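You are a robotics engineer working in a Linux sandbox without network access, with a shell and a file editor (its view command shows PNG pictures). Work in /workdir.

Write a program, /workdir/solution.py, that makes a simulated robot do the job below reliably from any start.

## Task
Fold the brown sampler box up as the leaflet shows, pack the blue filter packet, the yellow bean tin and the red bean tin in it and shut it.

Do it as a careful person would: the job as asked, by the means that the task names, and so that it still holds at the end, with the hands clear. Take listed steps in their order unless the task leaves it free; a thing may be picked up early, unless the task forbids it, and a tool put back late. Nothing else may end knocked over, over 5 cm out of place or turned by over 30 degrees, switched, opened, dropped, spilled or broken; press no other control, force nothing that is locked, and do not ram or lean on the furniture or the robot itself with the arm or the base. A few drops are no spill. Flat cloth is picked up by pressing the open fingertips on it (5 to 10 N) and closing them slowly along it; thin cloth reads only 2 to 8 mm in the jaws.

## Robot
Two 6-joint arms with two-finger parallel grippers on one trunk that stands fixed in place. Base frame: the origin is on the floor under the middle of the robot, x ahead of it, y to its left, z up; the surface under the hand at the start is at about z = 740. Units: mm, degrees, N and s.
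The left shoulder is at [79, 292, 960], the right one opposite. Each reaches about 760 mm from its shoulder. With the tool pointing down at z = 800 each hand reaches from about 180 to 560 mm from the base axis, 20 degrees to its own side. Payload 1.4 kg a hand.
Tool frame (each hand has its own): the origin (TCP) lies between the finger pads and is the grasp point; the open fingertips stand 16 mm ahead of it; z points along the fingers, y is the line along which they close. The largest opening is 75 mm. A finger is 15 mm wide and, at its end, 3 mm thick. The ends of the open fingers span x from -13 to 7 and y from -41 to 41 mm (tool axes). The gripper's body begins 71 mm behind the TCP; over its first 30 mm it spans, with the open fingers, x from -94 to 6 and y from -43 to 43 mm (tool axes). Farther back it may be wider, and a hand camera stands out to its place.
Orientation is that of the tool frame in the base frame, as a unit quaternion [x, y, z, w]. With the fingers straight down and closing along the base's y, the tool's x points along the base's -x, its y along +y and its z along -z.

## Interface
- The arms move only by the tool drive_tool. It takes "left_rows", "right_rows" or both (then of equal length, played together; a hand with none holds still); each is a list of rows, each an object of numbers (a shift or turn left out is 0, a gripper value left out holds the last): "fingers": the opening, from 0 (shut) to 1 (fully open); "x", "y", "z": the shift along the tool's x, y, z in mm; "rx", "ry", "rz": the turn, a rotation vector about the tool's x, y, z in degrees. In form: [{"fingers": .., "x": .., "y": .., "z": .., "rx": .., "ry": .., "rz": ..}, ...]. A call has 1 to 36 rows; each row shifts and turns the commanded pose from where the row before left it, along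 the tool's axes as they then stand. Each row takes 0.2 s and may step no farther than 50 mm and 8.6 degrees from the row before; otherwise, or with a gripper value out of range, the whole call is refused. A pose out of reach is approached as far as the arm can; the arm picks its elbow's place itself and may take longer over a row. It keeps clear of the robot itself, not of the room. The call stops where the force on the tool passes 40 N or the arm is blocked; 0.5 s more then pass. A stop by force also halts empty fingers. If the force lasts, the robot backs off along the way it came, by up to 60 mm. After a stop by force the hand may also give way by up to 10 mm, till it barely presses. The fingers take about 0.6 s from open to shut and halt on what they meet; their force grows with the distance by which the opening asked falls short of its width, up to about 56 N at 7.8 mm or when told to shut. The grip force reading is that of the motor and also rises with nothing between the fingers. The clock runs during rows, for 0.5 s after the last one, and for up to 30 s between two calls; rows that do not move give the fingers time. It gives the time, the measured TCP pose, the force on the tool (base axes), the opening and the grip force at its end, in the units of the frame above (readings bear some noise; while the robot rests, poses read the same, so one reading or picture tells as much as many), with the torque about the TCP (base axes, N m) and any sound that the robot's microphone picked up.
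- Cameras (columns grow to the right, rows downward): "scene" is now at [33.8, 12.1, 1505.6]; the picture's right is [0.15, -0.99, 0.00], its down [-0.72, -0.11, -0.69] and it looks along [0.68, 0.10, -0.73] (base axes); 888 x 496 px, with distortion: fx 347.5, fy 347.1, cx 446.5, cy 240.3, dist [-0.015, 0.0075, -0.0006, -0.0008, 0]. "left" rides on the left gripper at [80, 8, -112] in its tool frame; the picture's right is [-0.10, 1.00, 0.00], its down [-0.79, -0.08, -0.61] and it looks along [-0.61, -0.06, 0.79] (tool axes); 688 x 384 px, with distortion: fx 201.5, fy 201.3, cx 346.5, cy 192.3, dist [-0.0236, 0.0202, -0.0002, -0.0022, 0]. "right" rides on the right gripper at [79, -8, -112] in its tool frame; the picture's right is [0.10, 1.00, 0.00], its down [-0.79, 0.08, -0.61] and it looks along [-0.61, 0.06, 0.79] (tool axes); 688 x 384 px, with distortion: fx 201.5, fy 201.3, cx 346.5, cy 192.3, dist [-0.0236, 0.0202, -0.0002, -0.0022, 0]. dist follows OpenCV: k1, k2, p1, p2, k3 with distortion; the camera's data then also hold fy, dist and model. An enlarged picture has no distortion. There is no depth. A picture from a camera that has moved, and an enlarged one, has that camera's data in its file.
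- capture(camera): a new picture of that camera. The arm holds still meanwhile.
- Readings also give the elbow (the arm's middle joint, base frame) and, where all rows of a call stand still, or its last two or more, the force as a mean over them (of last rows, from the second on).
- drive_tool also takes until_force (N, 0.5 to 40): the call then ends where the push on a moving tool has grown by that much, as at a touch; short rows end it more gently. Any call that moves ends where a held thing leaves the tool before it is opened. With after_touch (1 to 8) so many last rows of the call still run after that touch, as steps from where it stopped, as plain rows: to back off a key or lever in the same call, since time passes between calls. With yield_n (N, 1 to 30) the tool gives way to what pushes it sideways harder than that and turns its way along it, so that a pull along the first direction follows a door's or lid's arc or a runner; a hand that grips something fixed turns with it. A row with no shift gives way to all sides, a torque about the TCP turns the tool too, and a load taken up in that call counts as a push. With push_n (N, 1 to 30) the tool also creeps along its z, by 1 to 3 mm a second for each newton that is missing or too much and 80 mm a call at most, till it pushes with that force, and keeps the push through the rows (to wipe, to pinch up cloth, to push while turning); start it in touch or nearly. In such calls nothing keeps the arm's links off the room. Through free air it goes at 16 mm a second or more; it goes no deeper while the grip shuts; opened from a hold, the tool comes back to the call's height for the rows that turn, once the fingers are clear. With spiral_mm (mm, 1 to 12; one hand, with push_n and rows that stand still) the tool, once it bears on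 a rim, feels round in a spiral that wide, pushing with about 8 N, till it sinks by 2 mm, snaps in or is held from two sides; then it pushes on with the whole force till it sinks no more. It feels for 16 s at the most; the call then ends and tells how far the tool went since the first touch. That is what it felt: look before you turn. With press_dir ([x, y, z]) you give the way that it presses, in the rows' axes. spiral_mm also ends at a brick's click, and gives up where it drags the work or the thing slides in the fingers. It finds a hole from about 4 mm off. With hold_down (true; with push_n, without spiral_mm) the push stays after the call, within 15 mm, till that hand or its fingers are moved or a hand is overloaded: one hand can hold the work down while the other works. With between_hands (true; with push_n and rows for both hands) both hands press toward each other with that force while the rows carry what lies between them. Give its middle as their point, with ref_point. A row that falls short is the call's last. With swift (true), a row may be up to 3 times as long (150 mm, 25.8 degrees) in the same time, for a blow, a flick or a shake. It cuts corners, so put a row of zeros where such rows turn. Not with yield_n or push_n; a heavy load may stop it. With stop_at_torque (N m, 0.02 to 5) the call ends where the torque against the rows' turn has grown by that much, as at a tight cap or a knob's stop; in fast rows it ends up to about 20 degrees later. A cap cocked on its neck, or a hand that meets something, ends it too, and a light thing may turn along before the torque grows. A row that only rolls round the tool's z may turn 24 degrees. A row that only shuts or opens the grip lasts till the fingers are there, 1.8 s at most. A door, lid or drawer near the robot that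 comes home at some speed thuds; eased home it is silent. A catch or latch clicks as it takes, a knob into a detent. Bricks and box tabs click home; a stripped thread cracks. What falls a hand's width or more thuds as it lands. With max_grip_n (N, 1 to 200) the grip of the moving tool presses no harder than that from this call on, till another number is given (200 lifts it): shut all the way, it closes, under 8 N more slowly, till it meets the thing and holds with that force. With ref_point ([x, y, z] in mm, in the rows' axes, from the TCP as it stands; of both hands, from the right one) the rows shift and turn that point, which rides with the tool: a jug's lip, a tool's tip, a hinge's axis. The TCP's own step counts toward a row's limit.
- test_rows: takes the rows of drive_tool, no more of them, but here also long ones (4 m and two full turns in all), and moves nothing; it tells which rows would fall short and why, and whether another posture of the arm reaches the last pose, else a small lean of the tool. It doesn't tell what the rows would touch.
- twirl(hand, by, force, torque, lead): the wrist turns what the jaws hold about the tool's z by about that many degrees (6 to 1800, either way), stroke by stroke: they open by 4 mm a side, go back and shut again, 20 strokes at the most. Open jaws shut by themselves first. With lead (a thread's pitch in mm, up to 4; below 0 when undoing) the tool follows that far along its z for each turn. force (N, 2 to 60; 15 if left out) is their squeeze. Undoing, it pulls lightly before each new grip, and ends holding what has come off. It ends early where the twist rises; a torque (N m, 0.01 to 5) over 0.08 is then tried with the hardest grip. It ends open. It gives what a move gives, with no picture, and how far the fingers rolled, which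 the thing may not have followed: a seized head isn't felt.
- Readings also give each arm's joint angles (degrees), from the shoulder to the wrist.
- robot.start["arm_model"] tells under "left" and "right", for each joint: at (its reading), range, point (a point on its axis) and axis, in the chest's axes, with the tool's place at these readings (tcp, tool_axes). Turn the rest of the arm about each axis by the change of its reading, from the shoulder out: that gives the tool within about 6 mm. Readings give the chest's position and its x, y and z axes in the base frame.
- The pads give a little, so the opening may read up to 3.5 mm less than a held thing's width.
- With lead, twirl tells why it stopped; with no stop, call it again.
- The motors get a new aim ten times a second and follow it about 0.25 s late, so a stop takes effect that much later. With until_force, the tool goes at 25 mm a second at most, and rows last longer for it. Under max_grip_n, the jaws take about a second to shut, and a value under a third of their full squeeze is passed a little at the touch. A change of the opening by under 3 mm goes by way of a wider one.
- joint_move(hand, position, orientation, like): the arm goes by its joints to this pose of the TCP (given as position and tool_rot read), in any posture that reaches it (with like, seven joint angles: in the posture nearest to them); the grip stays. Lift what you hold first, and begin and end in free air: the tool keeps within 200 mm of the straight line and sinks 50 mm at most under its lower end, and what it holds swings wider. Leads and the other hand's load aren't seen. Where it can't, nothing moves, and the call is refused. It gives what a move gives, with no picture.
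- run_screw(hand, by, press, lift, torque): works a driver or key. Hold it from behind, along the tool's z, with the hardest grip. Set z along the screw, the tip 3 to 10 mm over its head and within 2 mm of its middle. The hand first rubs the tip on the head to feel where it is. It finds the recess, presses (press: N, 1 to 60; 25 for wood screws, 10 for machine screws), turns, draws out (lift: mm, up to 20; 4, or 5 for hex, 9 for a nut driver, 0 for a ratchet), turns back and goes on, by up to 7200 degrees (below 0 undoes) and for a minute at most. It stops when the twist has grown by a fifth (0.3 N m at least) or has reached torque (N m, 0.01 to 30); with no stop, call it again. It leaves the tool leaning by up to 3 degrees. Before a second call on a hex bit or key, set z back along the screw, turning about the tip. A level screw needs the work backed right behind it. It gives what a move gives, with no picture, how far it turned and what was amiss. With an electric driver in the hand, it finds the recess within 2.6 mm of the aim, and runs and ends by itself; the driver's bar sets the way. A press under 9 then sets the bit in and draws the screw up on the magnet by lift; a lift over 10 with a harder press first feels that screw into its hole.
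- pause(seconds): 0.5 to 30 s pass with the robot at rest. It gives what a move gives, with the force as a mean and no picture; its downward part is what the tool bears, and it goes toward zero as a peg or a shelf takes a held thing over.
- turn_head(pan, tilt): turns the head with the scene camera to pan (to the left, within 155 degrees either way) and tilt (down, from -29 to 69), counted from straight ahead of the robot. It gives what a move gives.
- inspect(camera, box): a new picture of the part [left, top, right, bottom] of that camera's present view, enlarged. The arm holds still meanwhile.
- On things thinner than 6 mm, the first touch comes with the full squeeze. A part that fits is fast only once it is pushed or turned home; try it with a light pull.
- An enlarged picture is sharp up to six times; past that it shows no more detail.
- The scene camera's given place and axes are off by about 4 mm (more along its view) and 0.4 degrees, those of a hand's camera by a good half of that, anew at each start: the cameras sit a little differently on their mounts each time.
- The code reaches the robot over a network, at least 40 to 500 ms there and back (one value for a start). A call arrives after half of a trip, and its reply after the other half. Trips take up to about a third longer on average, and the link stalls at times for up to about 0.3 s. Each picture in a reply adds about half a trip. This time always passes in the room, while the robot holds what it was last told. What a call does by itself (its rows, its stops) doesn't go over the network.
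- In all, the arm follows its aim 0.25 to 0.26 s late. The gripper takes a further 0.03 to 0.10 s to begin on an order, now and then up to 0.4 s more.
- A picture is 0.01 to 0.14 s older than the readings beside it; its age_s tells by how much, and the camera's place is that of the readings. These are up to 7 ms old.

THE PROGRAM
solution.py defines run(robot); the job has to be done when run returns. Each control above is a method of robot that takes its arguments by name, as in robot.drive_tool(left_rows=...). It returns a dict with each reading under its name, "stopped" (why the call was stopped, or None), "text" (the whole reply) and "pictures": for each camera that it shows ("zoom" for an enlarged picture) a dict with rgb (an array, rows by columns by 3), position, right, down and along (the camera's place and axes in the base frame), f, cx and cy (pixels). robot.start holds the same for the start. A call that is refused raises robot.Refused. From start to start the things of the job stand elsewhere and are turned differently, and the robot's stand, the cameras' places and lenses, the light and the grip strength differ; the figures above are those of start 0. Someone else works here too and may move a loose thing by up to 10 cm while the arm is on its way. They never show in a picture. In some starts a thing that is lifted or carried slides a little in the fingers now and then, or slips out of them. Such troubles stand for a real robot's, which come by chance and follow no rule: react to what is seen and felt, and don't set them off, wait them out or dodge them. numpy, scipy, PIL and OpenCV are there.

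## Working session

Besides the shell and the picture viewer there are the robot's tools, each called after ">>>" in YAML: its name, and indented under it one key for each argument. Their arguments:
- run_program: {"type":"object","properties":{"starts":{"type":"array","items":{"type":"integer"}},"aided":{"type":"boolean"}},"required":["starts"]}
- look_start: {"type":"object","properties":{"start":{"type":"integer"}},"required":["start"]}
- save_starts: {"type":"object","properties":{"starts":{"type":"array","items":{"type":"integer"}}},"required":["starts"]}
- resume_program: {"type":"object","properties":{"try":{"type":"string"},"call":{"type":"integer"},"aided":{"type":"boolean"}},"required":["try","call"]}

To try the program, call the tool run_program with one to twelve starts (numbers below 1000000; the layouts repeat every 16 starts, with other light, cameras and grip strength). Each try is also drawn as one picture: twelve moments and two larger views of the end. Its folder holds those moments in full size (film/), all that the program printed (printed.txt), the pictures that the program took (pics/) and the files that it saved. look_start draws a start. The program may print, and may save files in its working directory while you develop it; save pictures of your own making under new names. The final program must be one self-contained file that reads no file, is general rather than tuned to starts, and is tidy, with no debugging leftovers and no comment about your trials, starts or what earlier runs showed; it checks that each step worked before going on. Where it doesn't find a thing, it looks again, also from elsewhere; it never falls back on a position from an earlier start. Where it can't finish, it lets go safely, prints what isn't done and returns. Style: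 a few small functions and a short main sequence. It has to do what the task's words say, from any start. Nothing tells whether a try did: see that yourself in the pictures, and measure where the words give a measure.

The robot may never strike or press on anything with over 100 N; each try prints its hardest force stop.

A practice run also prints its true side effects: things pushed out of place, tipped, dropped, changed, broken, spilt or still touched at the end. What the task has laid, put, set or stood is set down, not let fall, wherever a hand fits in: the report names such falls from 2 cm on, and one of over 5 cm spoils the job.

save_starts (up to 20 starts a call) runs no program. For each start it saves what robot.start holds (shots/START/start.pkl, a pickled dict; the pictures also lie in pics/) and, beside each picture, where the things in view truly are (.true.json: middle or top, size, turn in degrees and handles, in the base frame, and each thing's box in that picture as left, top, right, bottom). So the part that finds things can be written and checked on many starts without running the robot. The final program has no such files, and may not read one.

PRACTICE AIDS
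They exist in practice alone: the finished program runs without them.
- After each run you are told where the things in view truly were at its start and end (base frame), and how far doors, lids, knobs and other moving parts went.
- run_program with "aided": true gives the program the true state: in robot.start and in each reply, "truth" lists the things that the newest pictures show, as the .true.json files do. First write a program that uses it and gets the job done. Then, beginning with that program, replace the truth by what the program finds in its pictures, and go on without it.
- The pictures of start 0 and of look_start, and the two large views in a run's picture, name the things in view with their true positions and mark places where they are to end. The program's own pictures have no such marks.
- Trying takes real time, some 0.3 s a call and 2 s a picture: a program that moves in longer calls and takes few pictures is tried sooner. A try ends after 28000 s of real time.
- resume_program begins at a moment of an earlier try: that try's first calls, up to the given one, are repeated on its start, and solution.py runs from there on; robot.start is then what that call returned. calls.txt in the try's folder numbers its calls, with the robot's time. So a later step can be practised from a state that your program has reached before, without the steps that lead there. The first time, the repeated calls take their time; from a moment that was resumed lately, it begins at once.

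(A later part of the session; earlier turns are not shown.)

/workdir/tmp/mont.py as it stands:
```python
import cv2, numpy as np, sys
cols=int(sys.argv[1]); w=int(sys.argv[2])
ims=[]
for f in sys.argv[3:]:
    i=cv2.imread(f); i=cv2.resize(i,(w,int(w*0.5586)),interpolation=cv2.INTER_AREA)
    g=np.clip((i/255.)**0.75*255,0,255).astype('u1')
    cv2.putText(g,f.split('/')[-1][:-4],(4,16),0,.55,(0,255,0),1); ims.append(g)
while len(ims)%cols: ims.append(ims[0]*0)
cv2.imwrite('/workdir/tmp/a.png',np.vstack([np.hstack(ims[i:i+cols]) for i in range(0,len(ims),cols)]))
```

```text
truly, at the start (base frame, mm): brown sampler box middle [453.0, -129.0, 741.0], turned -171.0 degrees; blue filter packet middle [604.0, 277.0, 749.0], turned 0.0 degrees; brown sampler box inside top [453.0, -131.0, 743.0], turned -171.0 degrees; yellow bean tin middle [498.0, 206.0, 750.0], turned 37.0 degrees; red bean tin middle [607.0, 127.0, 750.0], turned -106.0 degrees; brown sampler box right front ear middle [322.0, -31.0, 741.0], turned to -0.0 degrees (shut 90.0, open 0.0); brown sampler box right side middle [341.0, -147.0, 741.0], turned to 0.0 degrees (shut 90.0, open 0.0); brown sampler box front wall middle [434.0, -12.0, 741.0], turned to -0.0 degrees (shut 90.0, open 0.0); brown sampler box wall top middle [429.0, 17.0, 741.0], turned to -0.0 degrees (shut 90.0, open 0.0); brown sampler box inner wall middle [424.0, 46.0, 741.0], turned to -0.0 degrees (shut 90.0, open 0.0); brown sampler box right back ear middle [360.0, -263.0, 741.0], turned to 0.0 degrees (shut 90.0, open 0.0); brown sampler box back wall middle [472.0, -246.0, 741.0], turned to -0.0 degrees (shut 90.0, open 0.0); brown sampler box left front ear middle [545.0, 5.0, 741.0], turned to -0.0 degrees (shut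 90.0, open 0.0); brown sampler box left side middle [564.0, -111.0, 741.0], turned to 0.0 degrees (shut 90.0, open 0.0); brown sampler box right lid wing middle [389.0, -377.0, 741.0], turned to 0.0 degrees (shut 90.0, open 0.0); brown sampler box left back ear middle [583.0, -227.0, 741.0], turned to 0.0 degrees (shut 90.0, open 0.0)
truly, at the end (base frame, mm): brown sampler box middle [420.0, 25.0, 741.0], turned 177.0 degrees; blue filter packet middle [386.0, 60.0, 752.0], turned -93.0 degrees; brown sampler box inside top [420.0, 24.0, 743.0], turned 177.0 degrees; yellow bean tin middle [462.0, 53.0, 753.0], turned 109.0 degrees; red bean tin middle [415.0, -16.0, 753.0], turned 161.0 degrees
truly, parts that move: brown sampler box right front ear turns from 90 (shut) to 0 (open) degrees: -0 at the start, -69.5 to 148.5 on the way, 89.6 at the end; brown sampler box right side turns from 90 (shut) to 0 (open) degrees: 0 at the start, 0 to 158.1 on the way, 89.6 at the end; brown sampler box front wall turns from 90 (shut) to 0 (open) degrees: -0 at the start, -0.3 to 90.8 on the way, 89.6 at the end; brown sampler box wall top turns from 90 (shut) to 0 (open) degrees: -0 at the start, -0.1 to 95.7 on the way, 80.5 at the end; brown sampler box inner wall turns from 90 (shut) to 0 (open) degrees: -0 at the start, -0 to 110.3 on the way, 98.6 at the end; brown sampler box right back ear turns from 90 (shut) to 0 (open) degrees: 0 at the start, -69.4 to 142.3 on the way, 84.8 at the end; brown sampler box back wall turns from 90 (shut) to 0 (open) degrees: -0 at the start, -2.3 to 39.8 on the way, 39.5 at the end; brown sampler box left front ear turns from 90 (shut) to 0 (open) degrees: -0 at the start, -68.9 to 148.7 on the way, 89.6 at the end

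start 184: the program ran to its end; ended at 1119 s after 643 calls; force stops 0; side effects: none; picture: runs/072_start184/film.png
truly, at the start (base frame, mm): brown sampler box middle [452.0, -92.0, 741.0], turned 142.0 degrees; blue filter packet middle [680.0, 117.0, 749.0], turned 70.0 degrees; brown sampler box inside top [451.0, -94.0, 743.0], turned 142.0 degrees; yellow bean tin middle [563.0, 219.0, 750.0], turned -133.0 degrees; red bean tin middle [432.0, 173.0, 750.0], turned 125.0 degrees; brown sampler box right back ear middle [291.0, -117.0, 741.0], turned to 0.0 degrees (shut 90.0, open 0.0); brown sampler box right side middle [362.0, -23.0, 741.0], turned to 0.0 degrees (shut 90.0, open 0.0); brown sampler box back wall middle [380.0, -186.0, 741.0], turned to -0.0 degrees (shut 90.0, open 0.0); brown sampler box right lid wing middle [227.0, -216.0, 741.0], turned to 0.0 degrees (shut 90.0, open 0.0); brown sampler box right front ear middle [434.0, 70.0, 741.0], turned to -0.0 degrees (shut 90.0, open 0.0); brown sampler box lid middle [311.0, -276.0, 741.0], turned to -0.0 degrees (shut 90.0, open 0.0); brown sampler box left back ear middle [470.0, -255.0, 741.0], turned to 0.0 degrees (shut 90.0, open 0.0); brown sampler box left side middle [542.0, -162.0, 741.0], turned to -0.0 degrees (shut 90.0, open 0.0); brown sampler box front wall middle [524.0, 1.0, 741.0], turned to -0.0 degrees (shut 90.0, open 0.0); brown sampler box left lid wing middle [390.0, -341.0, 741.0], turned to 0.0 degrees (shut 90.0, open 0.0); brown sampler box wall top middle [542.0, 25.0, 741.0], turned to -0.0 degrees (shut 90.0, open 0.0)
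truly, at the end (base frame, mm): brown sampler box middle [428.0, 29.0, 741.0], turned -179.0 degrees; blue filter packet middle [394.0, 60.0, 752.0], turned 90.0 degrees; brown sampler box inside top [428.0, 27.0, 743.0], turned -179.0 degrees; yellow bean tin middle [467.0, 58.0, 753.0], turned -148.0 degrees; red bean tin middle [427.0, -11.0, 753.0], turned 111.0 degrees
truly, parts that move: brown sampler box right back ear turns from 90 (shut) to 0 (open) degrees: 0 at the start, -72.7 to 145.2 on the way, 85 at the end; brown sampler box right side turns from 90 (shut) to 0 (open) degrees: 0 at the start, 0 to 159.1 on the way, 89.6 at the end; brown sampler box back wall turns from 90 (shut) to 0 (open) degrees: -0 at the start, -1.4 to 90.5 on the way, 87.8 at the end; brown sampler box right lid wing turns from 90 (shut) to 0 (open) degrees: 0 at the start, 0 to 168.1 on the way, 90 at the end; brown sampler box right front ear turns from 90 (shut) to 0 (open) degrees: -0 at the start, -72.7 to 141 on the way, 89.6 at the end; brown sampler box lid turns from 90 (shut) to 0 (open) degrees: -0 at the start, -1.5 to 94 on the way, 94 at the end; brown sampler box left back ear turns from 90 (shut) to 0 (open) degrees: 0 at the start, -66.3 to 160.6 on the way, 94.5 at the end; brown sampler box left side turns from 90 (shut) to 0 (open) degrees: -0 at the start, -0 to 157.8 on the way, 91 at the end

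start 185: the program ran to its end; ended at 1196 s after 641 calls; force stops 1, the hardest at 40 N; side effects: none; picture: runs/072_start185/film.png
truly, at the start (base frame, mm): brown sampler box middle [370.0, -31.0, 741.0], turned 152.0 degrees; blue filter packet middle [227.0, 332.0, 749.0], turned -118.0 degrees; brown sampler box inside top [369.0, -33.0, 743.0], turned 152.0 degrees; yellow bean tin middle [529.0, 209.0, 750.0], turned -116.0 degrees; red bean tin middle [225.0, 161.0, 750.0], turned 45.0 degrees; brown sampler box right side middle [270.0, 23.0, 741.0], turned to 0.0 degrees (shut 90.0, open 0.0); brown sampler box right back ear middle [215.0, -81.0, 741.0], turned to 0.0 degrees (shut 90.0, open 0.0); brown sampler box right front ear middle [326.0, 126.0, 741.0], turned to -0.0 degrees (shut 90.0, open 0.0); brown sampler box back wall middle [314.0, -135.0, 741.0], turned to -0.0 degrees (shut 90.0, open 0.0); brown sampler box front wall middle [426.0, 73.0, 741.0], turned to -0.0 degrees (shut 90.0, open 0.0); brown sampler box wall top middle [440.0, 99.0, 741.0], turned to -0.0 degrees (shut 90.0, open 0.0); brown sampler box right lid wing middle [168.0, -189.0, 741.0], turned to 0.0 degrees (shut 90.0, open 0.0); brown sampler box left side middle [470.0, -85.0, 741.0], turned to 0.0 degrees (shut 90.0, open 0.0); brown sampler box inner wall middle [454.0, 125.0, 741.0], turned to -0.0 degrees (shut 90.0, open 0.0); brown sampler box lid middle [260.0, -235.0, 741.0], turned to 0.0 degrees (shut 90.0, open 0.0); brown sampler box left back ear middle [414.0, -188.0, 741.0], turned to 0.0 degrees (shut 90.0, open 0.0)
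truly, at the end (base frame, mm): brown sampler box middle [391.0, 24.0, 741.0], turned 177.0 degrees; blue filter packet middle [355.0, 56.0, 752.0], turned -94.0 degrees; brown sampler box inside top [391.0, 22.0, 743.0], turned 177.0 degrees; yellow bean tin middle [431.0, 50.0, 753.0], turned -135.0 degrees; red bean tin middle [386.0, -17.0, 753.0], turned 11.0 degrees
truly, parts that move: brown sampler box right side turns from 90 (shut) to 0 (open) degrees: 0 at the start, 0 to 158.7 on the way, 89.6 at the end; brown sampler box right back ear turns from 90 (shut) to 0 (open) degrees: 0 at the start, -71.3 to 147.4 on the way, 85.5 at the end; brown sampler box right front ear turns from 90 (shut) to 0 (open) degrees: -0 at the start, -71.3 to 147.3 on the way, 89.6 at the end; brown sampler box back wall turns from 90 (shut) to 0 (open) degrees: -0 at the start, -2.1 to 39.8 on the way, 39.8 at the end; brown sampler box front wall turns from 90 (shut) to 0 (open) degrees: -0 at the start, -0.7 to 91.2 on the way, 89.5 at the end; brown sampler box wall top turns from 90 (shut) to 0 (open) degrees: -0 at the start, -0 to 97.5 on the way, 81.1 at the end; brown sampler box right lid wing turns from 90 (shut) to 0 (open) degrees: 0 at the start, 0 to 166.8 on the way, 89.8 at the end; brown sampler box left side turns from 90 (shut) to 0 (open) degrees: 0 at the start, 0 to 157.4 on the way, 91.3 at the end

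start 187: the program ran to its end; ended at 1076 s after 665 calls; force stops 0; side effects: none; picture: runs/072_start187/film.png
truly, at the start (base frame, mm): brown sampler box middle [508.0, 17.0, 741.0], turned 168.0 degrees; blue filter packet middle [741.0, 184.0, 749.0], turned 130.0 degrees; brown sampler box inside top [508.0, 16.0, 743.0], turned 168.0 degrees; yellow bean tin middle [483.0, 330.0, 750.0], turned -110.0 degrees; red bean tin middle [691.0, 287.0, 750.0], turned -110.0 degrees; brown sampler box right back ear middle [373.0, -75.0, 741.0], turned to 0.0 degrees (shut 90.0, open 0.0); brown sampler box right side middle [397.0, 41.0, 741.0], turned to 0.0 degrees (shut 90.0, open 0.0); brown sampler box right lid wing middle [359.0, -191.0, 741.0], turned to 0.0 degrees (shut 90.0, open 0.0); brown sampler box right front ear middle [421.0, 156.0, 741.0], turned to -0.0 degrees (shut 90.0, open 0.0); brown sampler box back wall middle [484.0, -98.0, 741.0], turned to -0.0 degrees (shut 90.0, open 0.0); brown sampler box lid middle [461.0, -209.0, 741.0], turned to 0.0 degrees (shut 90.0, open 0.0); brown sampler box inner wall middle [544.0, 191.0, 741.0], turned to -0.0 degrees (shut 90.0, open 0.0); brown sampler box wall top middle [538.0, 162.0, 741.0], turned to -0.0 degrees (shut 90.0, open 0.0); brown sampler box front wall middle [532.0, 133.0, 741.0], turned to -0.0 degrees (shut 90.0, open 0.0); brown sampler box left back ear middle [594.0, -121.0, 741.0], turned to 0.0 degrees (shut 90.0, open 0.0); brown sampler box left side middle [619.0, -6.0, 741.0], turned to 0.0 degrees (shut 90.0, open 0.0)
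truly, at the end (base frame, mm): brown sampler box middle [438.0, 35.0, 741.0], turned -179.0 degrees; blue filter packet middle [403.0, 63.0, 752.0], turned 90.0 degrees; brown sampler box inside top [438.0, 33.0, 743.0], turned -179.0 degrees; yellow bean tin middle [474.0, 62.0, 753.0], turned -79.0 degrees; red bean tin middle [435.0, -4.0, 753.0], turned -123.0 degrees
truly, parts that move: brown sampler box right back ear turns from 90 (shut) to 0 (open) degrees: 0 at the start, -66.9 to 138.7 on the way, 84.4 at the end; brown sampler box right side turns from 90 (shut) to 0 (open) degrees: 0 at the start, 0 to 157.3 on the way, 89.6 at the end; brown sampler box right lid wing turns from 90 (shut) to 0 (open) degrees: 0 at the start, 0 to 168.1 on the way, 89.7 at the end; brown sampler box right front ear turns from 90 (shut) to 0 (open) degrees: -0 at the start, -66.9 to 150.7 on the way, 89.6 at the end; brown sampler box back wall turns from 90 (shut) to 0 (open) degrees: -0 at the start, -0.3 to 37.3 on the way, 37.3 at the end; brown sampler box lid turns from 90 (shut) to 0 (open) degrees: 0 at the start, -0.4 to 94.1 on the way, 94.1 at the end; brown sampler box inner wall turns from 90 (shut) to 0 (open) degrees: -0 at the start, -0.2 to 110 on the way, 98.2 at the end; brown sampler box wall top turns from 90 (shut) to 0 (open) degrees: -0 at the start, -0 to 97.1 on the way, 80.9 at the end

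start 189: the program ran to its end; ended at 1264 s after 665 calls; force stops 0; side effects: none; picture: runs/072_start189/film.png
truly, at the start (base frame, mm): brown sampler box middle [422.0, -241.0, 741.0], turned 164.0 degrees; blue filter packet middle [451.0, 220.0, 749.0], turned 8.0 degrees; brown sampler box inside top [422.0, -243.0, 743.0], turned 164.0 degrees; yellow bean tin middle [463.0, 128.0, 750.0], turned -31.0 degrees; red bean tin middle [625.0, 106.0, 750.0], turned 63.0 degrees; brown sampler box right side middle [313.0, -210.0, 741.0], turned to 0.0 degrees (shut 90.0, open 0.0); brown sampler box right front ear middle [346.0, -97.0, 741.0], turned to -0.0 degrees (shut 90.0, open 0.0); brown sampler box front wall middle [455.0, -128.0, 741.0], turned to -0.0 degrees (shut 90.0, open 0.0); brown sampler box wall top middle [463.0, -99.0, 741.0], turned to -0.0 degrees (shut 90.0, open 0.0); brown sampler box right back ear middle [281.0, -323.0, 741.0], turned to 0.0 degrees (shut 90.0, open 0.0); brown sampler box back wall middle [389.0, -355.0, 741.0], turned to -0.0 degrees (shut 90.0, open 0.0); brown sampler box inner wall middle [471.0, -71.0, 741.0], turned to -0.0 degrees (shut 90.0, open 0.0); brown sampler box left side middle [531.0, -273.0, 741.0], turned to 0.0 degrees (shut 90.0, open 0.0); brown sampler box left front ear middle [563.0, -160.0, 741.0], turned to -0.0 degrees (shut 90.0, open 0.0); brown sampler box left back ear middle [498.0, -386.0, 741.0], turned to 0.0 degrees (shut 90.0, open 0.0); brown sampler box right lid wing middle [258.0, -438.0, 741.0], turned to 0.0 degrees (shut 90.0, open 0.0)
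truly, at the end (base frame, mm): brown sampler box middle [370.0, 40.0, 741.0], turned -179.0 degrees; blue filter packet middle [334.0, 68.0, 752.0], turned 91.0 degrees; brown sampler box inside top [370.0, 38.0, 743.0], turned -179.0 degrees; yellow bean tin middle [406.0, 66.0, 753.0], turned 2.0 degrees; red bean tin middle [367.0, -1.0, 753.0], turned 19.0 degrees; brown sampler box wall top middle [368.0, 128.0, 795.0], turned to 80.8 degrees (shut 90.0, open 0.0); brown sampler box front wall middle [368.0, 131.0, 768.0], turned to 89.5 degrees (shut 90.0, open 0.0); brown sampler box inner wall middle [368.0, 124.0, 769.0], turned to 98.3 degrees (shut 90.0, open 0.0)
truly, parts that move: brown sampler box right side turns from 90 (shut) to 0 (open) degrees: 0 at the start, 0 to 151.1 on the way, 89.6 at the end; brown sampler box right front ear turns from 90 (shut) to 0 (open) degrees: -0 at the start, -45.6 to 148.5 on the way, 89.6 at the end; brown sampler box front wall turns from 90 (shut) to 0 (open) degrees: -0 at the start, -0.4 to 90.8 on the way, 89.5 at the end; brown sampler box wall top turns from 90 (shut) to 0 (open) degrees: -0 at the start, -0 to 96.2 on the way, 80.8 at the end; brown sampler box right back ear turns from 90 (shut) to 0 (open) degrees: 0 at the start, -45.6 to 143.5 on the way, 85.5 at the end; brown sampler box back wall turns from 90 (shut) to 0 (open) degrees: -0 at the start, -1.1 to 39.3 on the way, 37.7 at the end; brown sampler box inner wall turns from 90 (shut) to 0 (open) degrees: -0 at the start, -0.1 to 111.3 on the way, 98.3 at the end; brown sampler box left side turns from 90 (shut) to 0 (open) degrees: 0 at the start, 0 to 146.8 on the way, 89.6 at the end

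start 192: the program ran to its end; ended at 1062 s after 636 calls; force stops 0; side effects: none; picture: runs/072_start192/film.png
truly, at the start (base frame, mm): brown sampler box middle [498.0, -94.0, 741.0], turned 160.0 degrees; blue filter packet middle [612.0, 196.0, 749.0], turned -138.0 degrees; brown sampler box inside top [497.0, -96.0, 743.0], turned 160.0 degrees; yellow bean tin middle [403.0, 151.0, 750.0], turned 87.0 degrees; red bean tin middle [701.0, 77.0, 750.0], turned -99.0 degrees; brown sampler box right back ear middle [352.0, -167.0, 741.0], turned to 0.0 degrees (shut 90.0, open 0.0); brown sampler box back wall middle [458.0, -205.0, 741.0], turned to -0.0 degrees (shut 90.0, open 0.0); brown sampler box right side middle [391.0, -56.0, 741.0], turned to 0.0 degrees (shut 90.0, open 0.0); brown sampler box right lid wing middle [322.0, -281.0, 741.0], turned to 0.0 degrees (shut 90.0, open 0.0); brown sampler box right front ear middle [431.0, 55.0, 741.0], turned to -0.0 degrees (shut 90.0, open 0.0); brown sampler box lid middle [420.0, -312.0, 741.0], turned to 0.0 degrees (shut 90.0, open 0.0); brown sampler box left back ear middle [565.0, -243.0, 741.0], turned to 0.0 degrees (shut 90.0, open 0.0); brown sampler box wall top middle [548.0, 46.0, 741.0], turned to -0.0 degrees (shut 90.0, open 0.0); brown sampler box front wall middle [538.0, 17.0, 741.0], turned to -0.0 degrees (shut 90.0, open 0.0); brown sampler box left lid wing middle [516.0, -350.0, 741.0], turned to 0.0 degrees (shut 90.0, open 0.0); brown sampler box left side middle [605.0, -132.0, 741.0], turned to 0.0 degrees (shut 90.0, open 0.0)
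truly, at the end (base frame, mm): brown sampler box middle [426.0, 26.0, 741.0], turned -179.0 degrees; blue filter packet middle [391.0, 56.0, 752.0], turned -90.0 degrees; brown sampler box inside top [426.0, 25.0, 743.0], turned -179.0 degrees; yellow bean tin middle [462.0, 55.0, 753.0], turned 29.0 degrees; red bean tin middle [425.0, -13.0, 753.0], turned 159.0 degrees
truly, parts that move: brown sampler box right back ear turns from 90 (shut) to 0 (open) degrees: 0 at the start, -70.8 to 140.9 on the way, 84.8 at the end; brown sampler box back wall turns from 90 (shut) to 0 (open) degrees: -0 at the start, -2.2 to 39.5 on the way, 39.5 at the end; brown sampler box right side turns from 90 (shut) to 0 (open) degrees: 0 at the start, 0 to 158.5 on the way, 89.7 at the end; brown sampler box right lid wing turns from 90 (shut) to 0 (open) degrees: 0 at the start, 0 to 165.7 on the way, 90.1 at the end; brown sampler box right front ear turns from 90 (shut) to 0 (open) degrees: -0 at the start, -70.8 to 147 on the way, 89.6 at the end; brown sampler box lid turns from 90 (shut) to 0 (open) degrees: 0 at the start, -1 to 94.3 on the way, 94.3 at the end; brown sampler box left back ear turns from 90 (shut) to 0 (open) degrees: 0 at the start, -65 to 157 on the way, 92.9 at the end; brown sampler box wall top turns from 90 (shut) to 0 (open) degrees: -0 at the start, -0 to 97.9 on the way, 82.1 at the end

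start 193: the program ran to its end; ended at 1073 s after 666 calls; force stops 0; side effects: none; picture: runs/072_start193/film.png
truly, at the start (base frame, mm): brown sampler box middle [494.0, -131.0, 741.0], turned 155.0 degrees; blue filter packet middle [517.0, 203.0, 749.0], turned -158.0 degrees; brown sampler box inside top [494.0, -133.0, 743.0], turned 155.0 degrees; yellow bean tin middle [377.0, 123.0, 750.0], turned -130.0 degrees; red bean tin middle [712.0, 174.0, 750.0], turned -141.0 degrees; brown sampler box right back ear middle [343.0, -191.0, 741.0], turned to 0.0 degrees (shut 90.0, open 0.0); brown sampler box right side middle [392.0, -84.0, 741.0], turned to 0.0 degrees (shut 90.0, open 0.0); brown sampler box back wall middle [445.0, -239.0, 741.0], turned to -0.0 degrees (shut 90.0, open 0.0); brown sampler box right lid wing middle [303.0, -301.0, 741.0], turned to 0.0 degrees (shut 90.0, open 0.0); brown sampler box lid middle [398.0, -341.0, 741.0], turned to 0.0 degrees (shut 90.0, open 0.0); brown sampler box right front ear middle [441.0, 23.0, 741.0], turned to -0.0 degrees (shut 90.0, open 0.0); brown sampler box left back ear middle [548.0, -285.0, 741.0], turned to 0.0 degrees (shut 90.0, open 0.0); brown sampler box left side middle [597.0, -179.0, 741.0], turned to -0.0 degrees (shut 90.0, open 0.0); brown sampler box front wall middle [544.0, -24.0, 741.0], turned to -0.0 degrees (shut 90.0, open 0.0); brown sampler box left lid wing middle [490.0, -387.0, 741.0], turned to 0.0 degrees (shut 90.0, open 0.0); brown sampler box inner wall middle [569.0, 30.0, 741.0], turned to -0.0 degrees (shut 90.0, open 0.0)
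truly, at the end (base frame, mm): brown sampler box middle [428.0, 37.0, 741.0], turned -180.0 degrees; blue filter packet middle [399.0, 66.0, 752.0], turned -91.0 degrees; brown sampler box inside top [428.0, 35.0, 743.0], turned -180.0 degrees; yellow bean tin middle [468.0, 63.0, 753.0], turned -58.0 degrees; red bean tin middle [426.0, -4.0, 753.0], turned 114.0 degrees
truly, parts that move: brown sampler box right back ear turns from 90 (shut) to 0 (open) degrees: 0 at the start, -70.9 to 145.7 on the way, 86.9 at the end; brown sampler box right side turns from 90 (shut) to 0 (open) degrees: 0 at the start, 0 to 158.6 on the way, 89.6 at the end; brown sampler box back wall turns from 90 (shut) to 0 (open) degrees: -0 at the start, -0.8 to 90.5 on the way, 87.8 at the end; brown sampler box right lid wing turns from 90 (shut) to 0 (open) degrees: 0 at the start, 0 to 166.8 on the way, 90 at the end; brown sampler box lid turns from 90 (shut) to 0 (open) degrees: 0 at the start, -1.5 to 93.5 on the way, 93.4 at the end; brown sampler box right front ear turns from 90 (shut) to 0 (open) degrees: -0 at the start, -70.9 to 143.3 on the way, 89.6 at the end; brown sampler box left back ear turns from 90 (shut) to 0 (open) degrees: 0 at the start, -65.4 to 159.5 on the way, 94.4 at the end; brown sampler box left side turns from 90 (shut) to 0 (open) degrees: -0 at the start, -0 to 157.1 on the way, 91.1 at the end

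start 195: the program ran to its end; ended at 1193 s after 629 calls; force stops 1, the hardest at 40 N; side effects: none; picture: runs/072_start195/film.png
truly, at the start (base frame, mm): brown sampler box middle [377.0, -251.0, 741.0], turned 153.0 degrees; blue filter packet middle [502.0, 27.0, 749.0], turned 120.0 degrees; brown sampler box inside top [376.0, -253.0, 743.0], turned 153.0 degrees; yellow bean tin middle [403.0, 25.0, 750.0], turned 164.0 degrees; red bean tin middle [424.0, 192.0, 750.0], turned -166.0 degrees; brown sampler box right side middle [276.0, -201.0, 741.0], turned to 0.0 degrees (shut 90.0, open 0.0); brown sampler box right front ear middle [328.0, -96.0, 741.0], turned to -0.0 degrees (shut 90.0, open 0.0); brown sampler box front wall middle [430.0, -145.0, 741.0], turned to -0.0 degrees (shut 90.0, open 0.0); brown sampler box right back ear middle [223.0, -306.0, 741.0], turned to 0.0 degrees (shut 90.0, open 0.0); brown sampler box wall top middle [443.0, -119.0, 741.0], turned to -0.0 degrees (shut 90.0, open 0.0); brown sampler box inner wall middle [456.0, -92.0, 741.0], turned to -0.0 degrees (shut 90.0, open 0.0); brown sampler box back wall middle [324.0, -357.0, 741.0], turned to -0.0 degrees (shut 90.0, open 0.0); brown sampler box left side middle [478.0, -302.0, 741.0], turned to -0.0 degrees (shut 90.0, open 0.0); brown sampler box left front ear middle [531.0, -197.0, 741.0], turned to -0.0 degrees (shut 90.0, open 0.0); brown sampler box right lid wing middle [180.0, -415.0, 741.0], turned to 0.0 degrees (shut 90.0, open 0.0); brown sampler box left back ear middle [425.0, -407.0, 741.0], turned to 0.0 degrees (shut 90.0, open 0.0)
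truly, at the end (base frame, mm): brown sampler box middle [378.0, 33.0, 741.0], turned -179.0 degrees; blue filter packet middle [344.0, 64.0, 752.0], turned 91.0 degrees; brown sampler box inside top [378.0, 31.0, 743.0], turned -179.0 degrees; yellow bean tin middle [417.0, 61.0, 753.0], turned -164.0 degrees; red bean tin middle [375.0, -8.0, 753.0], turned -166.0 degrees; brown sampler box wall top middle [377.0, 122.0, 795.0], turned to 80.9 degrees (shut 90.0, open 0.0); brown sampler box front wall middle [376.0, 125.0, 768.0], turned to 89.5 degrees (shut 90.0, open 0.0); brown sampler box inner wall middle [377.0, 118.0, 769.0], turned to 98.2 degrees (shut 90.0, open 0.0)
truly, parts that move: brown sampler box right side turns from 90 (shut) to 0 (open) degrees: 0 at the start, 0 to 159 on the way, 89.6 at the end; brown sampler box right front ear turns from 90 (shut) to 0 (open) degrees: -0 at the start, -72.3 to 147.8 on the way, 89.6 at the end; brown sampler box front wall turns from 90 (shut) to 0 (open) degrees: -0 at the start, -0.5 to 91.1 on the way, 89.5 at the end; brown sampler box right back ear turns from 90 (shut) to 0 (open) degrees: 0 at the start, -72.2 to 142.3 on the way, 84.9 at the end; brown sampler box wall top turns from 90 (shut) to 0 (open) degrees: -0 at the start, -0 to 96.4 on the way, 80.9 at the end; brown sampler box inner wall turns from 90 (shut) to 0 (open) degrees: -0 at the start, -0.2 to 113.2 on the way, 98.2 at the end; brown sampler box back wall turns from 90 (shut) to 0 (open) degrees: -0 at the start, -1.6 to 39.3 on the way, 39.2 at the end; brown sampler box left side turns from 90 (shut) to 0 (open) degrees: -0 at the start, -0 to 157.4 on the way, 89.6 at the end

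start 198: the program ran to its end; ended at 1099 s after 677 calls; force stops 0; side effects: none; picture: runs/072_start198/film.png
truly, at the start (base frame, mm): brown sampler box middle [429.0, -128.0, 741.0], turned 177.0 degrees; blue filter packet middle [647.0, -15.0, 749.0], turned -3.0 degrees; brown sampler box inside top [429.0, -130.0, 743.0], turned 177.0 degrees; yellow bean tin middle [262.0, 92.0, 750.0], turned 103.0 degrees; red bean tin middle [657.0, 79.0, 750.0], turned -140.0 degrees; brown sampler box right front ear middle [323.0, -5.0, 741.0], turned to -0.0 degrees (shut 90.0, open 0.0); brown sampler box inner wall middle [439.0, 49.0, 741.0], turned to -0.0 degrees (shut 90.0, open 0.0); brown sampler box wall top middle [438.0, 20.0, 741.0], turned to -0.0 degrees (shut 90.0, open 0.0); brown sampler box front wall middle [436.0, -10.0, 741.0], turned to -0.0 degrees (shut 90.0, open 0.0); brown sampler box right side middle [316.0, -122.0, 741.0], turned to 0.0 degrees (shut 90.0, open 0.0); brown sampler box right back ear middle [310.0, -239.0, 741.0], turned to 0.0 degrees (shut 90.0, open 0.0); brown sampler box left front ear middle [549.0, -17.0, 741.0], turned to -0.0 degrees (shut 90.0, open 0.0); brown sampler box back wall middle [423.0, -246.0, 741.0], turned to -0.0 degrees (shut 90.0, open 0.0); brown sampler box right lid wing middle [313.0, -357.0, 741.0], turned to 0.0 degrees (shut 90.0, open 0.0); brown sampler box left side middle [542.0, -135.0, 741.0], turned to 0.0 degrees (shut 90.0, open 0.0); brown sampler box lid middle [416.0, -359.0, 741.0], turned to 0.0 degrees (shut 90.0, open 0.0)
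truly, at the end (base frame, mm): brown sampler box middle [373.0, 35.0, 741.0], turned -175.0 degrees; blue filter packet middle [341.0, 63.0, 752.0], turned 95.0 degrees; brown sampler box inside top [373.0, 34.0, 743.0], turned -175.0 degrees; yellow bean tin middle [411.0, 66.0, 753.0], turned 168.0 degrees; red bean tin middle [373.0, -5.0, 753.0], turned -166.0 degrees; brown sampler box wall top middle [365.0, 123.0, 795.0], turned to 79.4 degrees (shut 90.0, open 0.0); leaflet middle [654.0, -407.0, 873.0], turned -95.0 degrees; brown sampler box front wall middle [365.0, 127.0, 768.0], turned to 89.6 degrees (shut 90.0, open 0.0)
truly, parts that move: brown sampler box right front ear turns from 90 (shut) to 0 (open) degrees: -0 at the start, -68.5 to 147.8 on the way, 89.6 at the end; brown sampler box inner wall turns from 90 (shut) to 0 (open) degrees: -0 at the start, -0.1 to 111.9 on the way, 99.7 at the end; brown sampler box wall top turns from 90 (shut) to 0 (open) degrees: -0 at the start, -0 to 81.1 on the way, 79.4 at the end; brown sampler box front wall turns from 90 (shut) to 0 (open) degrees: -0 at the start, -0.5 to 90.6 on the way, 89.6 at the end; brown sampler box right side turns from 90 (shut) to 0 (open) degrees: 0 at the start, 0 to 157.8 on the way, 89.8 at the end; brown sampler box right back ear turns from 90 (shut) to 0 (open) degrees: 0 at the start, -68.4 to 144.1 on the way, 86 at the end; brown sampler box left front ear turns from 90 (shut) to 0 (open) degrees: -0 at the start, -67.3 to 150.2 on the way, 89.6 at the end; brown sampler box back wall turns from 90 (shut) to 0 (open) degrees: -0 at the start, -2.1 to 39.3 on the way, 39.3 at the end
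```

```bash
cd /workdir && cmp solution.py solution_clean_072.py && echo "same as run 072"; F=""; for s in 172 174 178 180 184 185 187 189 192 193 195 198; do F="$F $(ls runs/072_start$s/pics/*zoom.png | sort -V | tail -1)"; echo "$s: $(cat runs/072_start$s/printed.txt)"; done; echo $F; python3 tmp/mont.py 3 600 $F; ls runs/072_start174 runs/072_start174/film
```

```text
same as run 072
172: Not done: locking the front wall, and all that comes after it
174: 
178: 
180: 
184: 
185: 
187: 
189: 
192: 
193: 
195: 
198: 
runs/072_start172/pics/643_zoom.png runs/072_start174/pics/676_zoom.png runs/072_start178/pics/701_zoom.png runs/072_start180/pics/781_zoom.png runs/072_start184/pics/698_zoom.png runs/072_start185/pics/696_zoom.png runs/072_start187/pics/719_zoom.png runs/072_start189/pics/722_zoom.png runs/072_start192/pics/690_zoom.png runs/072_start193/pics/721_zoom.png runs/072_start195/pics/685_zoom.png runs/072_start198/pics/731_zoom.png
runs/072_start174:
calls.txt
film
film.png
pics
printed.txt
solution.py

runs/072_start174/film:
00_0s.png
01_33s.png
02_85s.png
03_119s.png
04_189s.png
05_278s.png
06_450s.png
07_624s.png
08_775s.png
09_907s.png
10_1121s.png
11_1196s.png
```

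View /workdir/tmp/a.png

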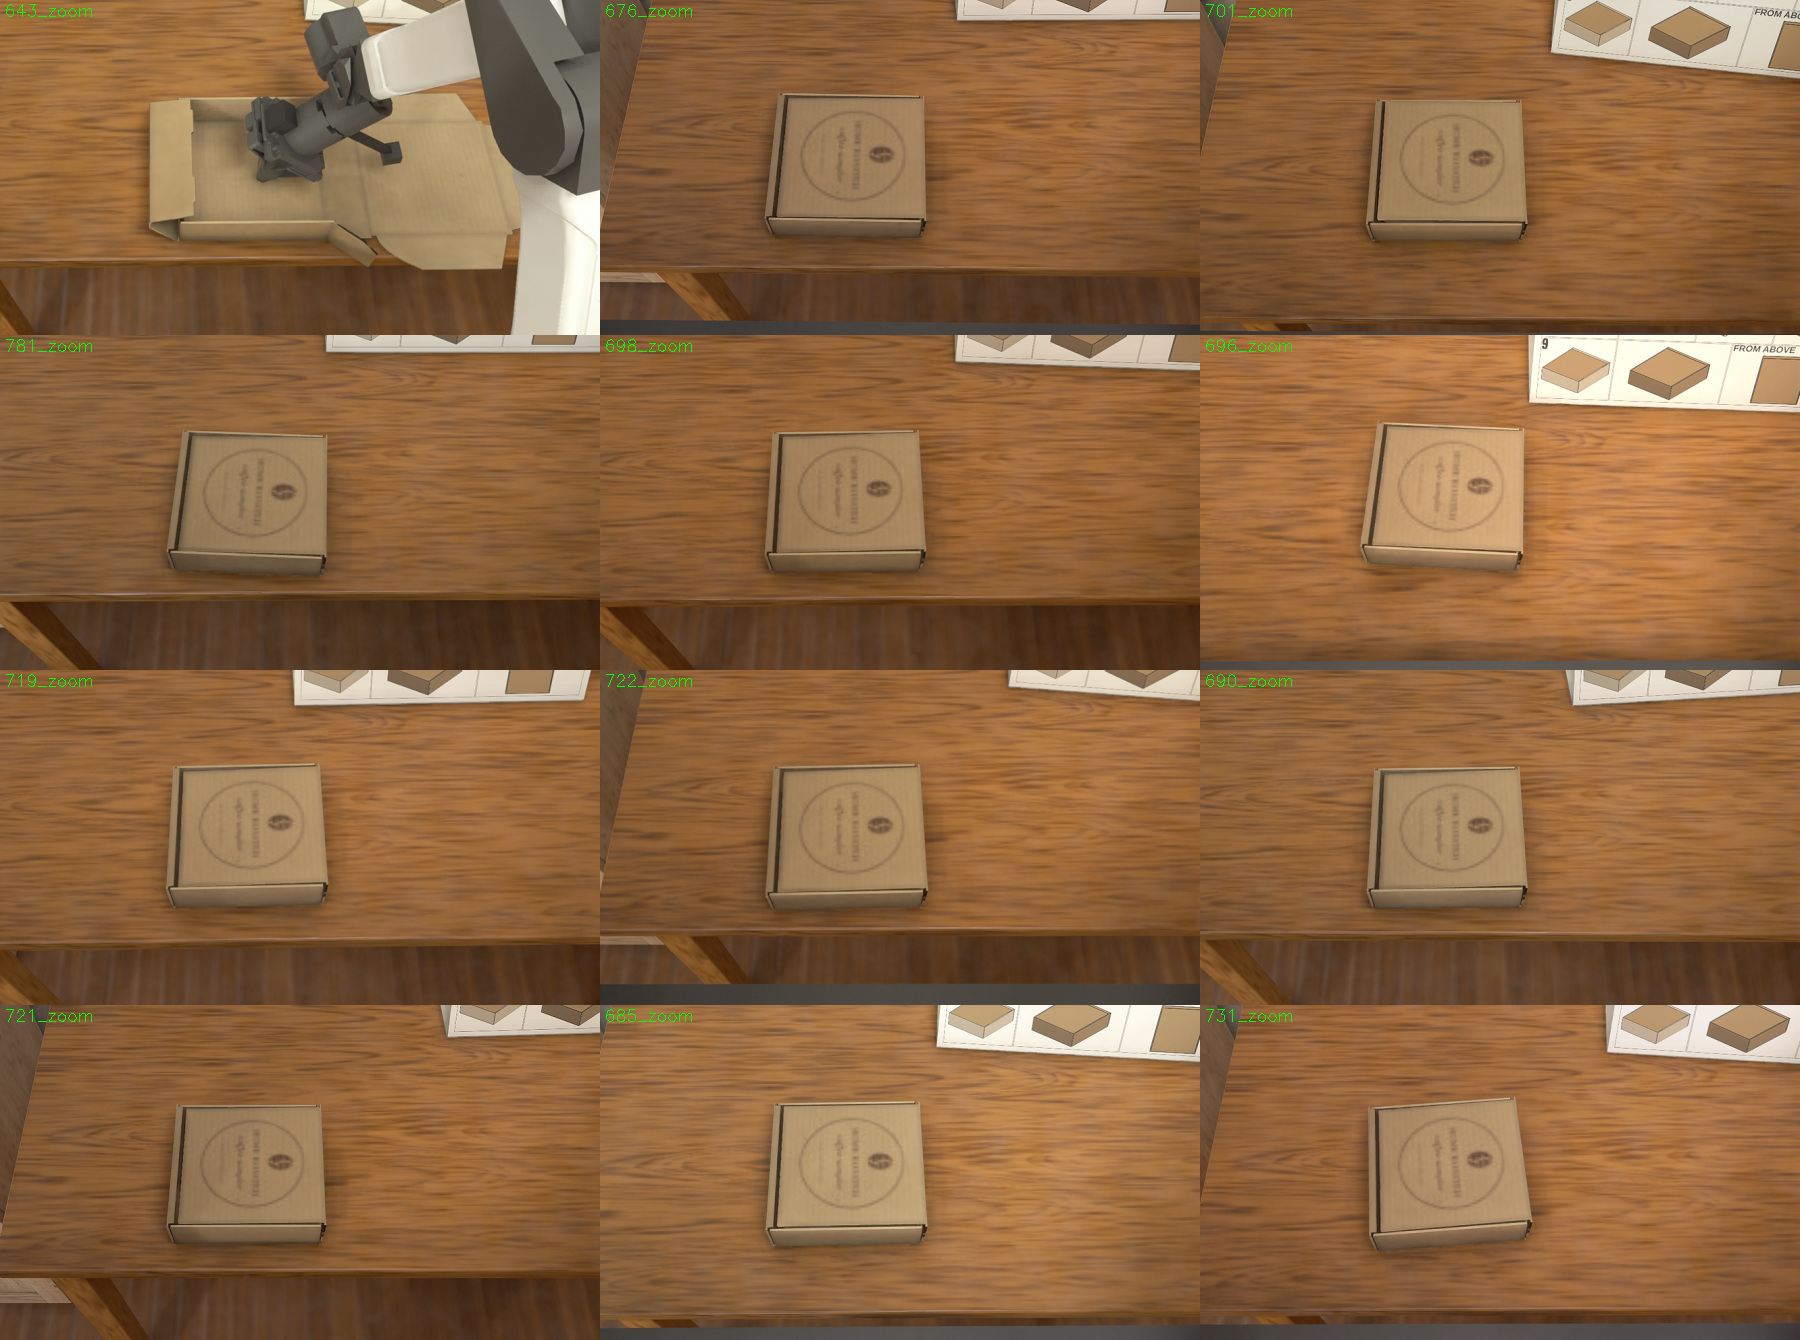

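```bash
cd /workdir && sed -n 60,72p runs/072_start174/calls.txt | cut -c1-220; for s in 172 174 178 180 184 185 187 189 192 193 195 198; do f=runs/072_start$s/calls.txt; echo "$s grasps=$(grep -cE "max_grip_n[\"': =]+20(\.0)?([^0-9.]|$)" $f) left=$(grep -c 'left the tool' $f) thud=$(grep -ci thud $f) stop=$(grep -ci stop $f) leftpics=$(ls runs/072_start$s/pics/*_left.png | wc -l)"; done; python3 tmp/mont.py 3 600 $(for s in 174 180 185 187 189 192 195 198 172; do ls runs/072_start$s/film/11_*.png; done)
```

```text
60 103.0 s drive_tool
61 103.4 s capture
62 105.1 s drive_tool
63 105.5 s capture
64 107.6 s drive_tool
65 110.1 s drive_tool
66 111.6 s drive_tool
67 114.6 s drive_tool
68 116.3 s drive_tool
69 118.6 s drive_tool
70 119.0 s capture
71 121.4 s joint_move
72 122.7 s drive_tool
172 grasps=0 left=0 thud=0 stop=0 leftpics=22
174 grasps=0 left=0 thud=0 stop=0 leftpics=31
178 grasps=0 left=0 thud=0 stop=0 leftpics=31
180 grasps=0 left=0 thud=0 stop=0 leftpics=31
184 grasps=0 left=0 thud=0 stop=0 leftpics=31
185 grasps=0 left=0 thud=0 stop=0 leftpics=33
187 grasps=0 left=0 thud=0 stop=0 leftpics=28
189 grasps=0 left=0 thud=0 stop=0 leftpics=33
192 grasps=0 left=0 thud=0 stop=0 leftpics=33
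193 grasps=0 left=0 thud=0 stop=0 leftpics=33
195 grasps=0 left=0 thud=0 stop=0 leftpics=31
198 grasps=0 left=0 thud=0 stop=0 leftpics=31
```

View /workdir/tmp/a.png

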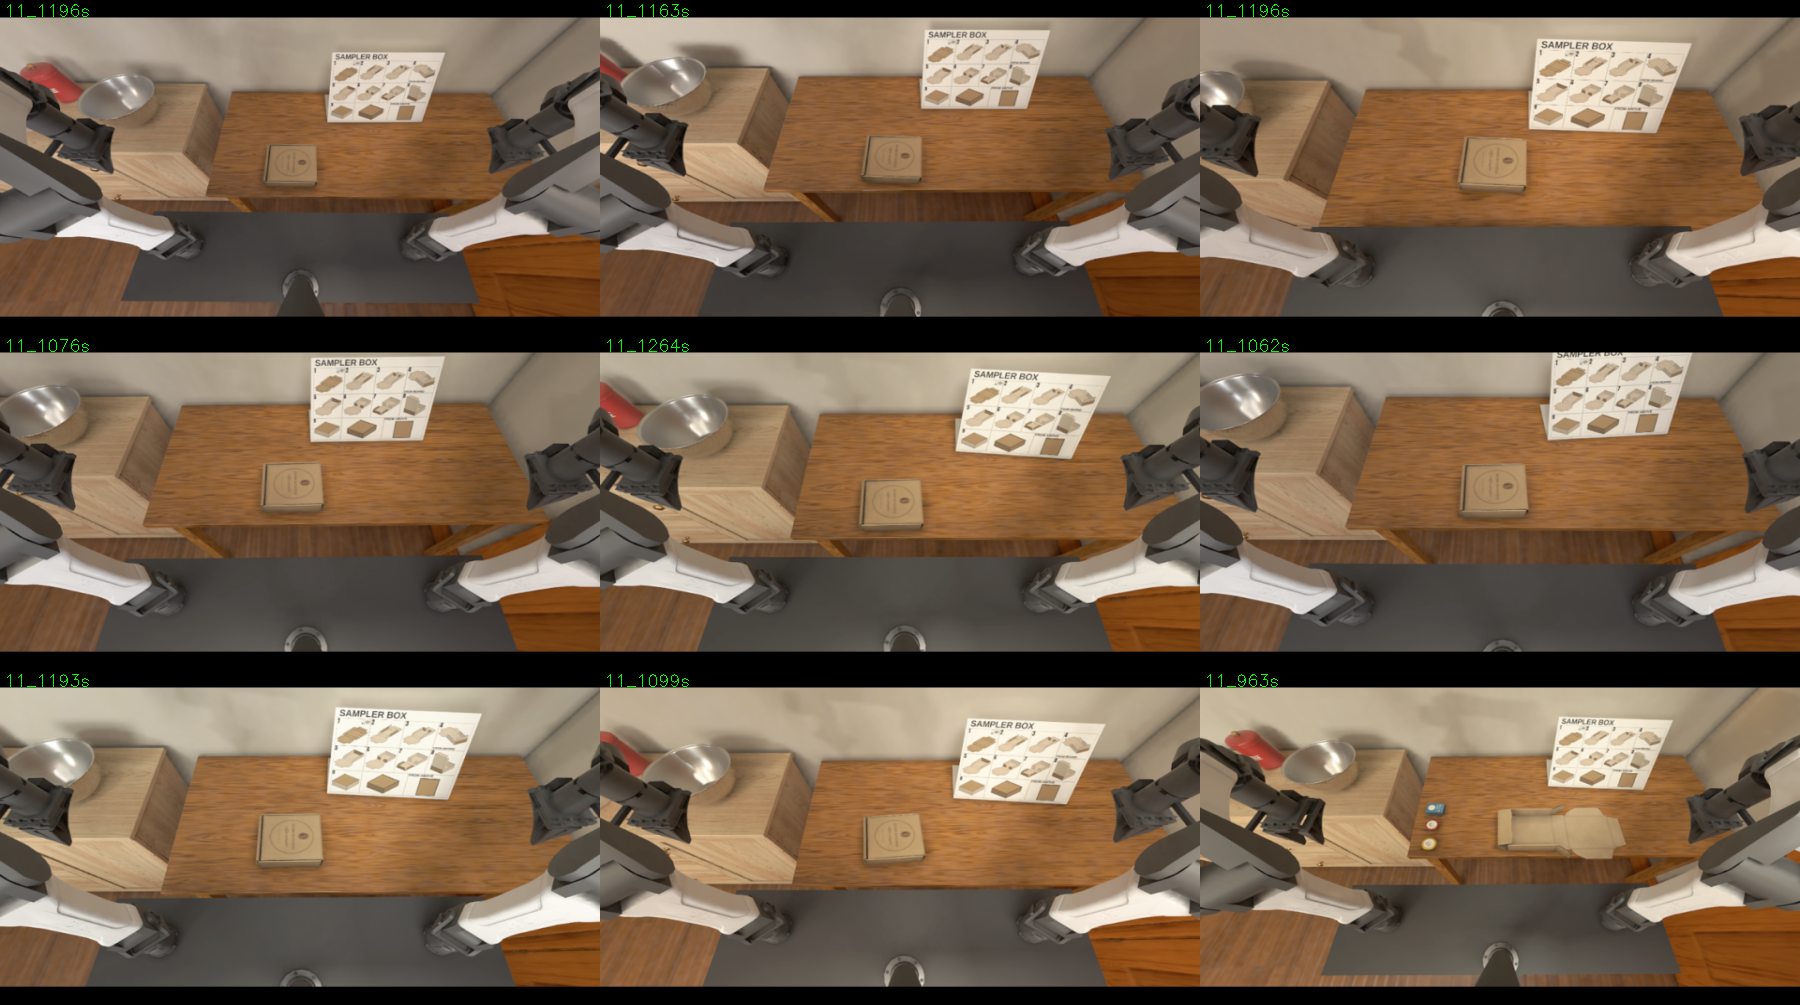

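View /workdir/runs/072_start192/film.png

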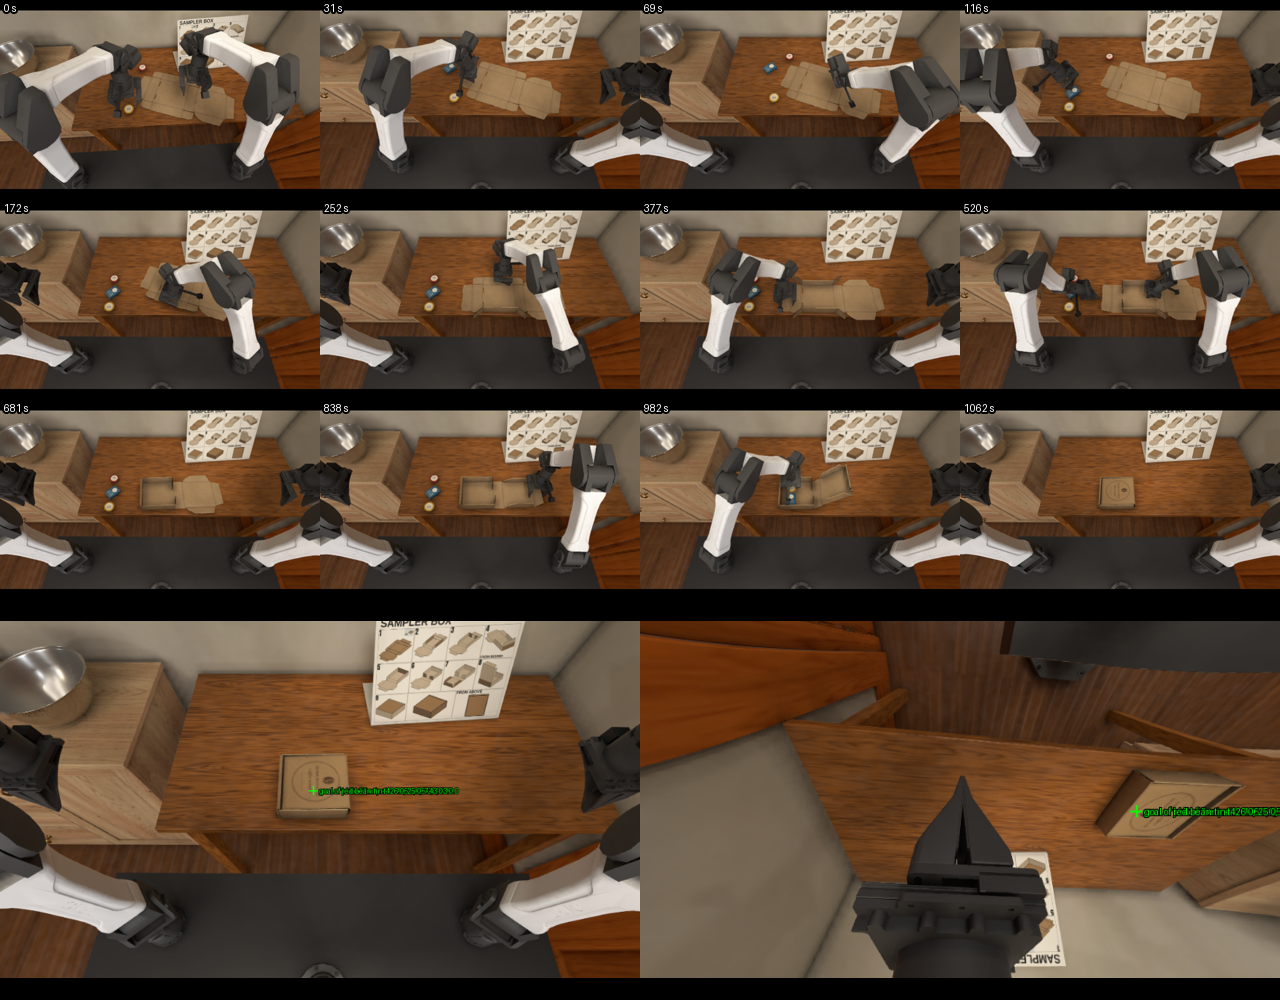

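```bash
cd /workdir && for s in 174 180 185 189 192 193; do echo "$s: $(ls runs/072_start$s/pics/*_left.png | xargs -n1 basename | sed 's/_left.png//' | sort -n | tail -n +14 | tr '\n' ' ')"; done; for s in 185 189 192 193; do echo "$s: $(ls runs/072_start$s/pics/*.png | xargs -n1 basename | sort -n | sed 's/.png//' | awk -F_ '$1>56 && $1<125 {printf "%d%s ",$1,substr($2,1,1)}')"; done
```

```text
174: 075 078 087 090 092 101 106 108 117 607 609 618 621 623 632 635 637 647 
180: 073 075 084 088 090 099 102 104 113 713 715 724 727 729 738 741 743 753 
185: 074 077 086 089 091 106 108 117 120 122 131 630 632 641 644 646 656 659 661 670 
189: 075 078 087 090 092 108 110 119 123 126 134 652 655 664 667 669 678 681 683 693 
192: 073 075 084 088 090 099 103 105 114 614 616 625 628 630 634 636 646 649 651 660 
193: 073 075 080 082 091 095 097 106 110 112 121 652 654 663 666 668 677 680 683 692 
185: 57r 60r 62r 65r 67r 70z 71s 74l 77l 86l 89l 91l 101s 102z 103s 106l 108l 117l 120l 122l 
189: 58r 60r 63r 65r 68r 71z 72s 75l 78l 87l 90l 92l 103s 104z 105s 108l 110l 119l 123l 
192: 59r 61r 63r 66r 69z 70s 73l 75l 84l 88l 90l 99l 103l 105l 114l 119z 
193: 59r 61r 63r 66r 69z 70s 73l 75l 80l 82l 91l 95l 97l 106l 110l 112l 121l 
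```

```bash
cd /workdir && A=runs/072_start185/pics; B=runs/072_start189/pics; python3 tmp/mont.py 3 640 $A/071_scene.png $A/091_left.png $A/103_scene.png $B/072_scene.png $B/092_left.png $B/105_scene.png; sed -n 74,88p runs/072_start185/calls.txt | tr '\n' ';'; echo; sed -n 74,90p runs/072_start189/calls.txt | tr '\n' ';'; echo; cmp solution.py runs/072_start198/solution.py && echo final-is-tested
```

```text
74 118.2 s drive_tool;75 118.5 s capture;76 120.6 s drive_tool;77 123.0 s drive_tool;78 125.3 s drive_tool;79 126.3 s drive_tool;80 128.8 s drive_tool;81 129.8 s drive_tool;82 131.6 s joint_move;83 131.9 s capture;84 132.6 s inspect;85 133.2 s capture;86 135.3 s joint_move;87 136.3 s drive_tool;88 136.7 s capture;
74 121.9 s drive_tool;75 122.3 s capture;76 124.4 s drive_tool;77 126.8 s drive_tool;78 128.4 s drive_tool;79 131.1 s drive_tool;80 132.5 s drive_tool;81 135.0 s drive_tool;82 136.1 s drive_tool;83 137.6 s joint_move;84 137.9 s capture;85 138.6 s inspect;86 139.2 s capture;87 141.2 s joint_move;88 142.3 s drive_tool;89 142.7 s capture;90 144.4 s drive_tool;
final-is-tested
```

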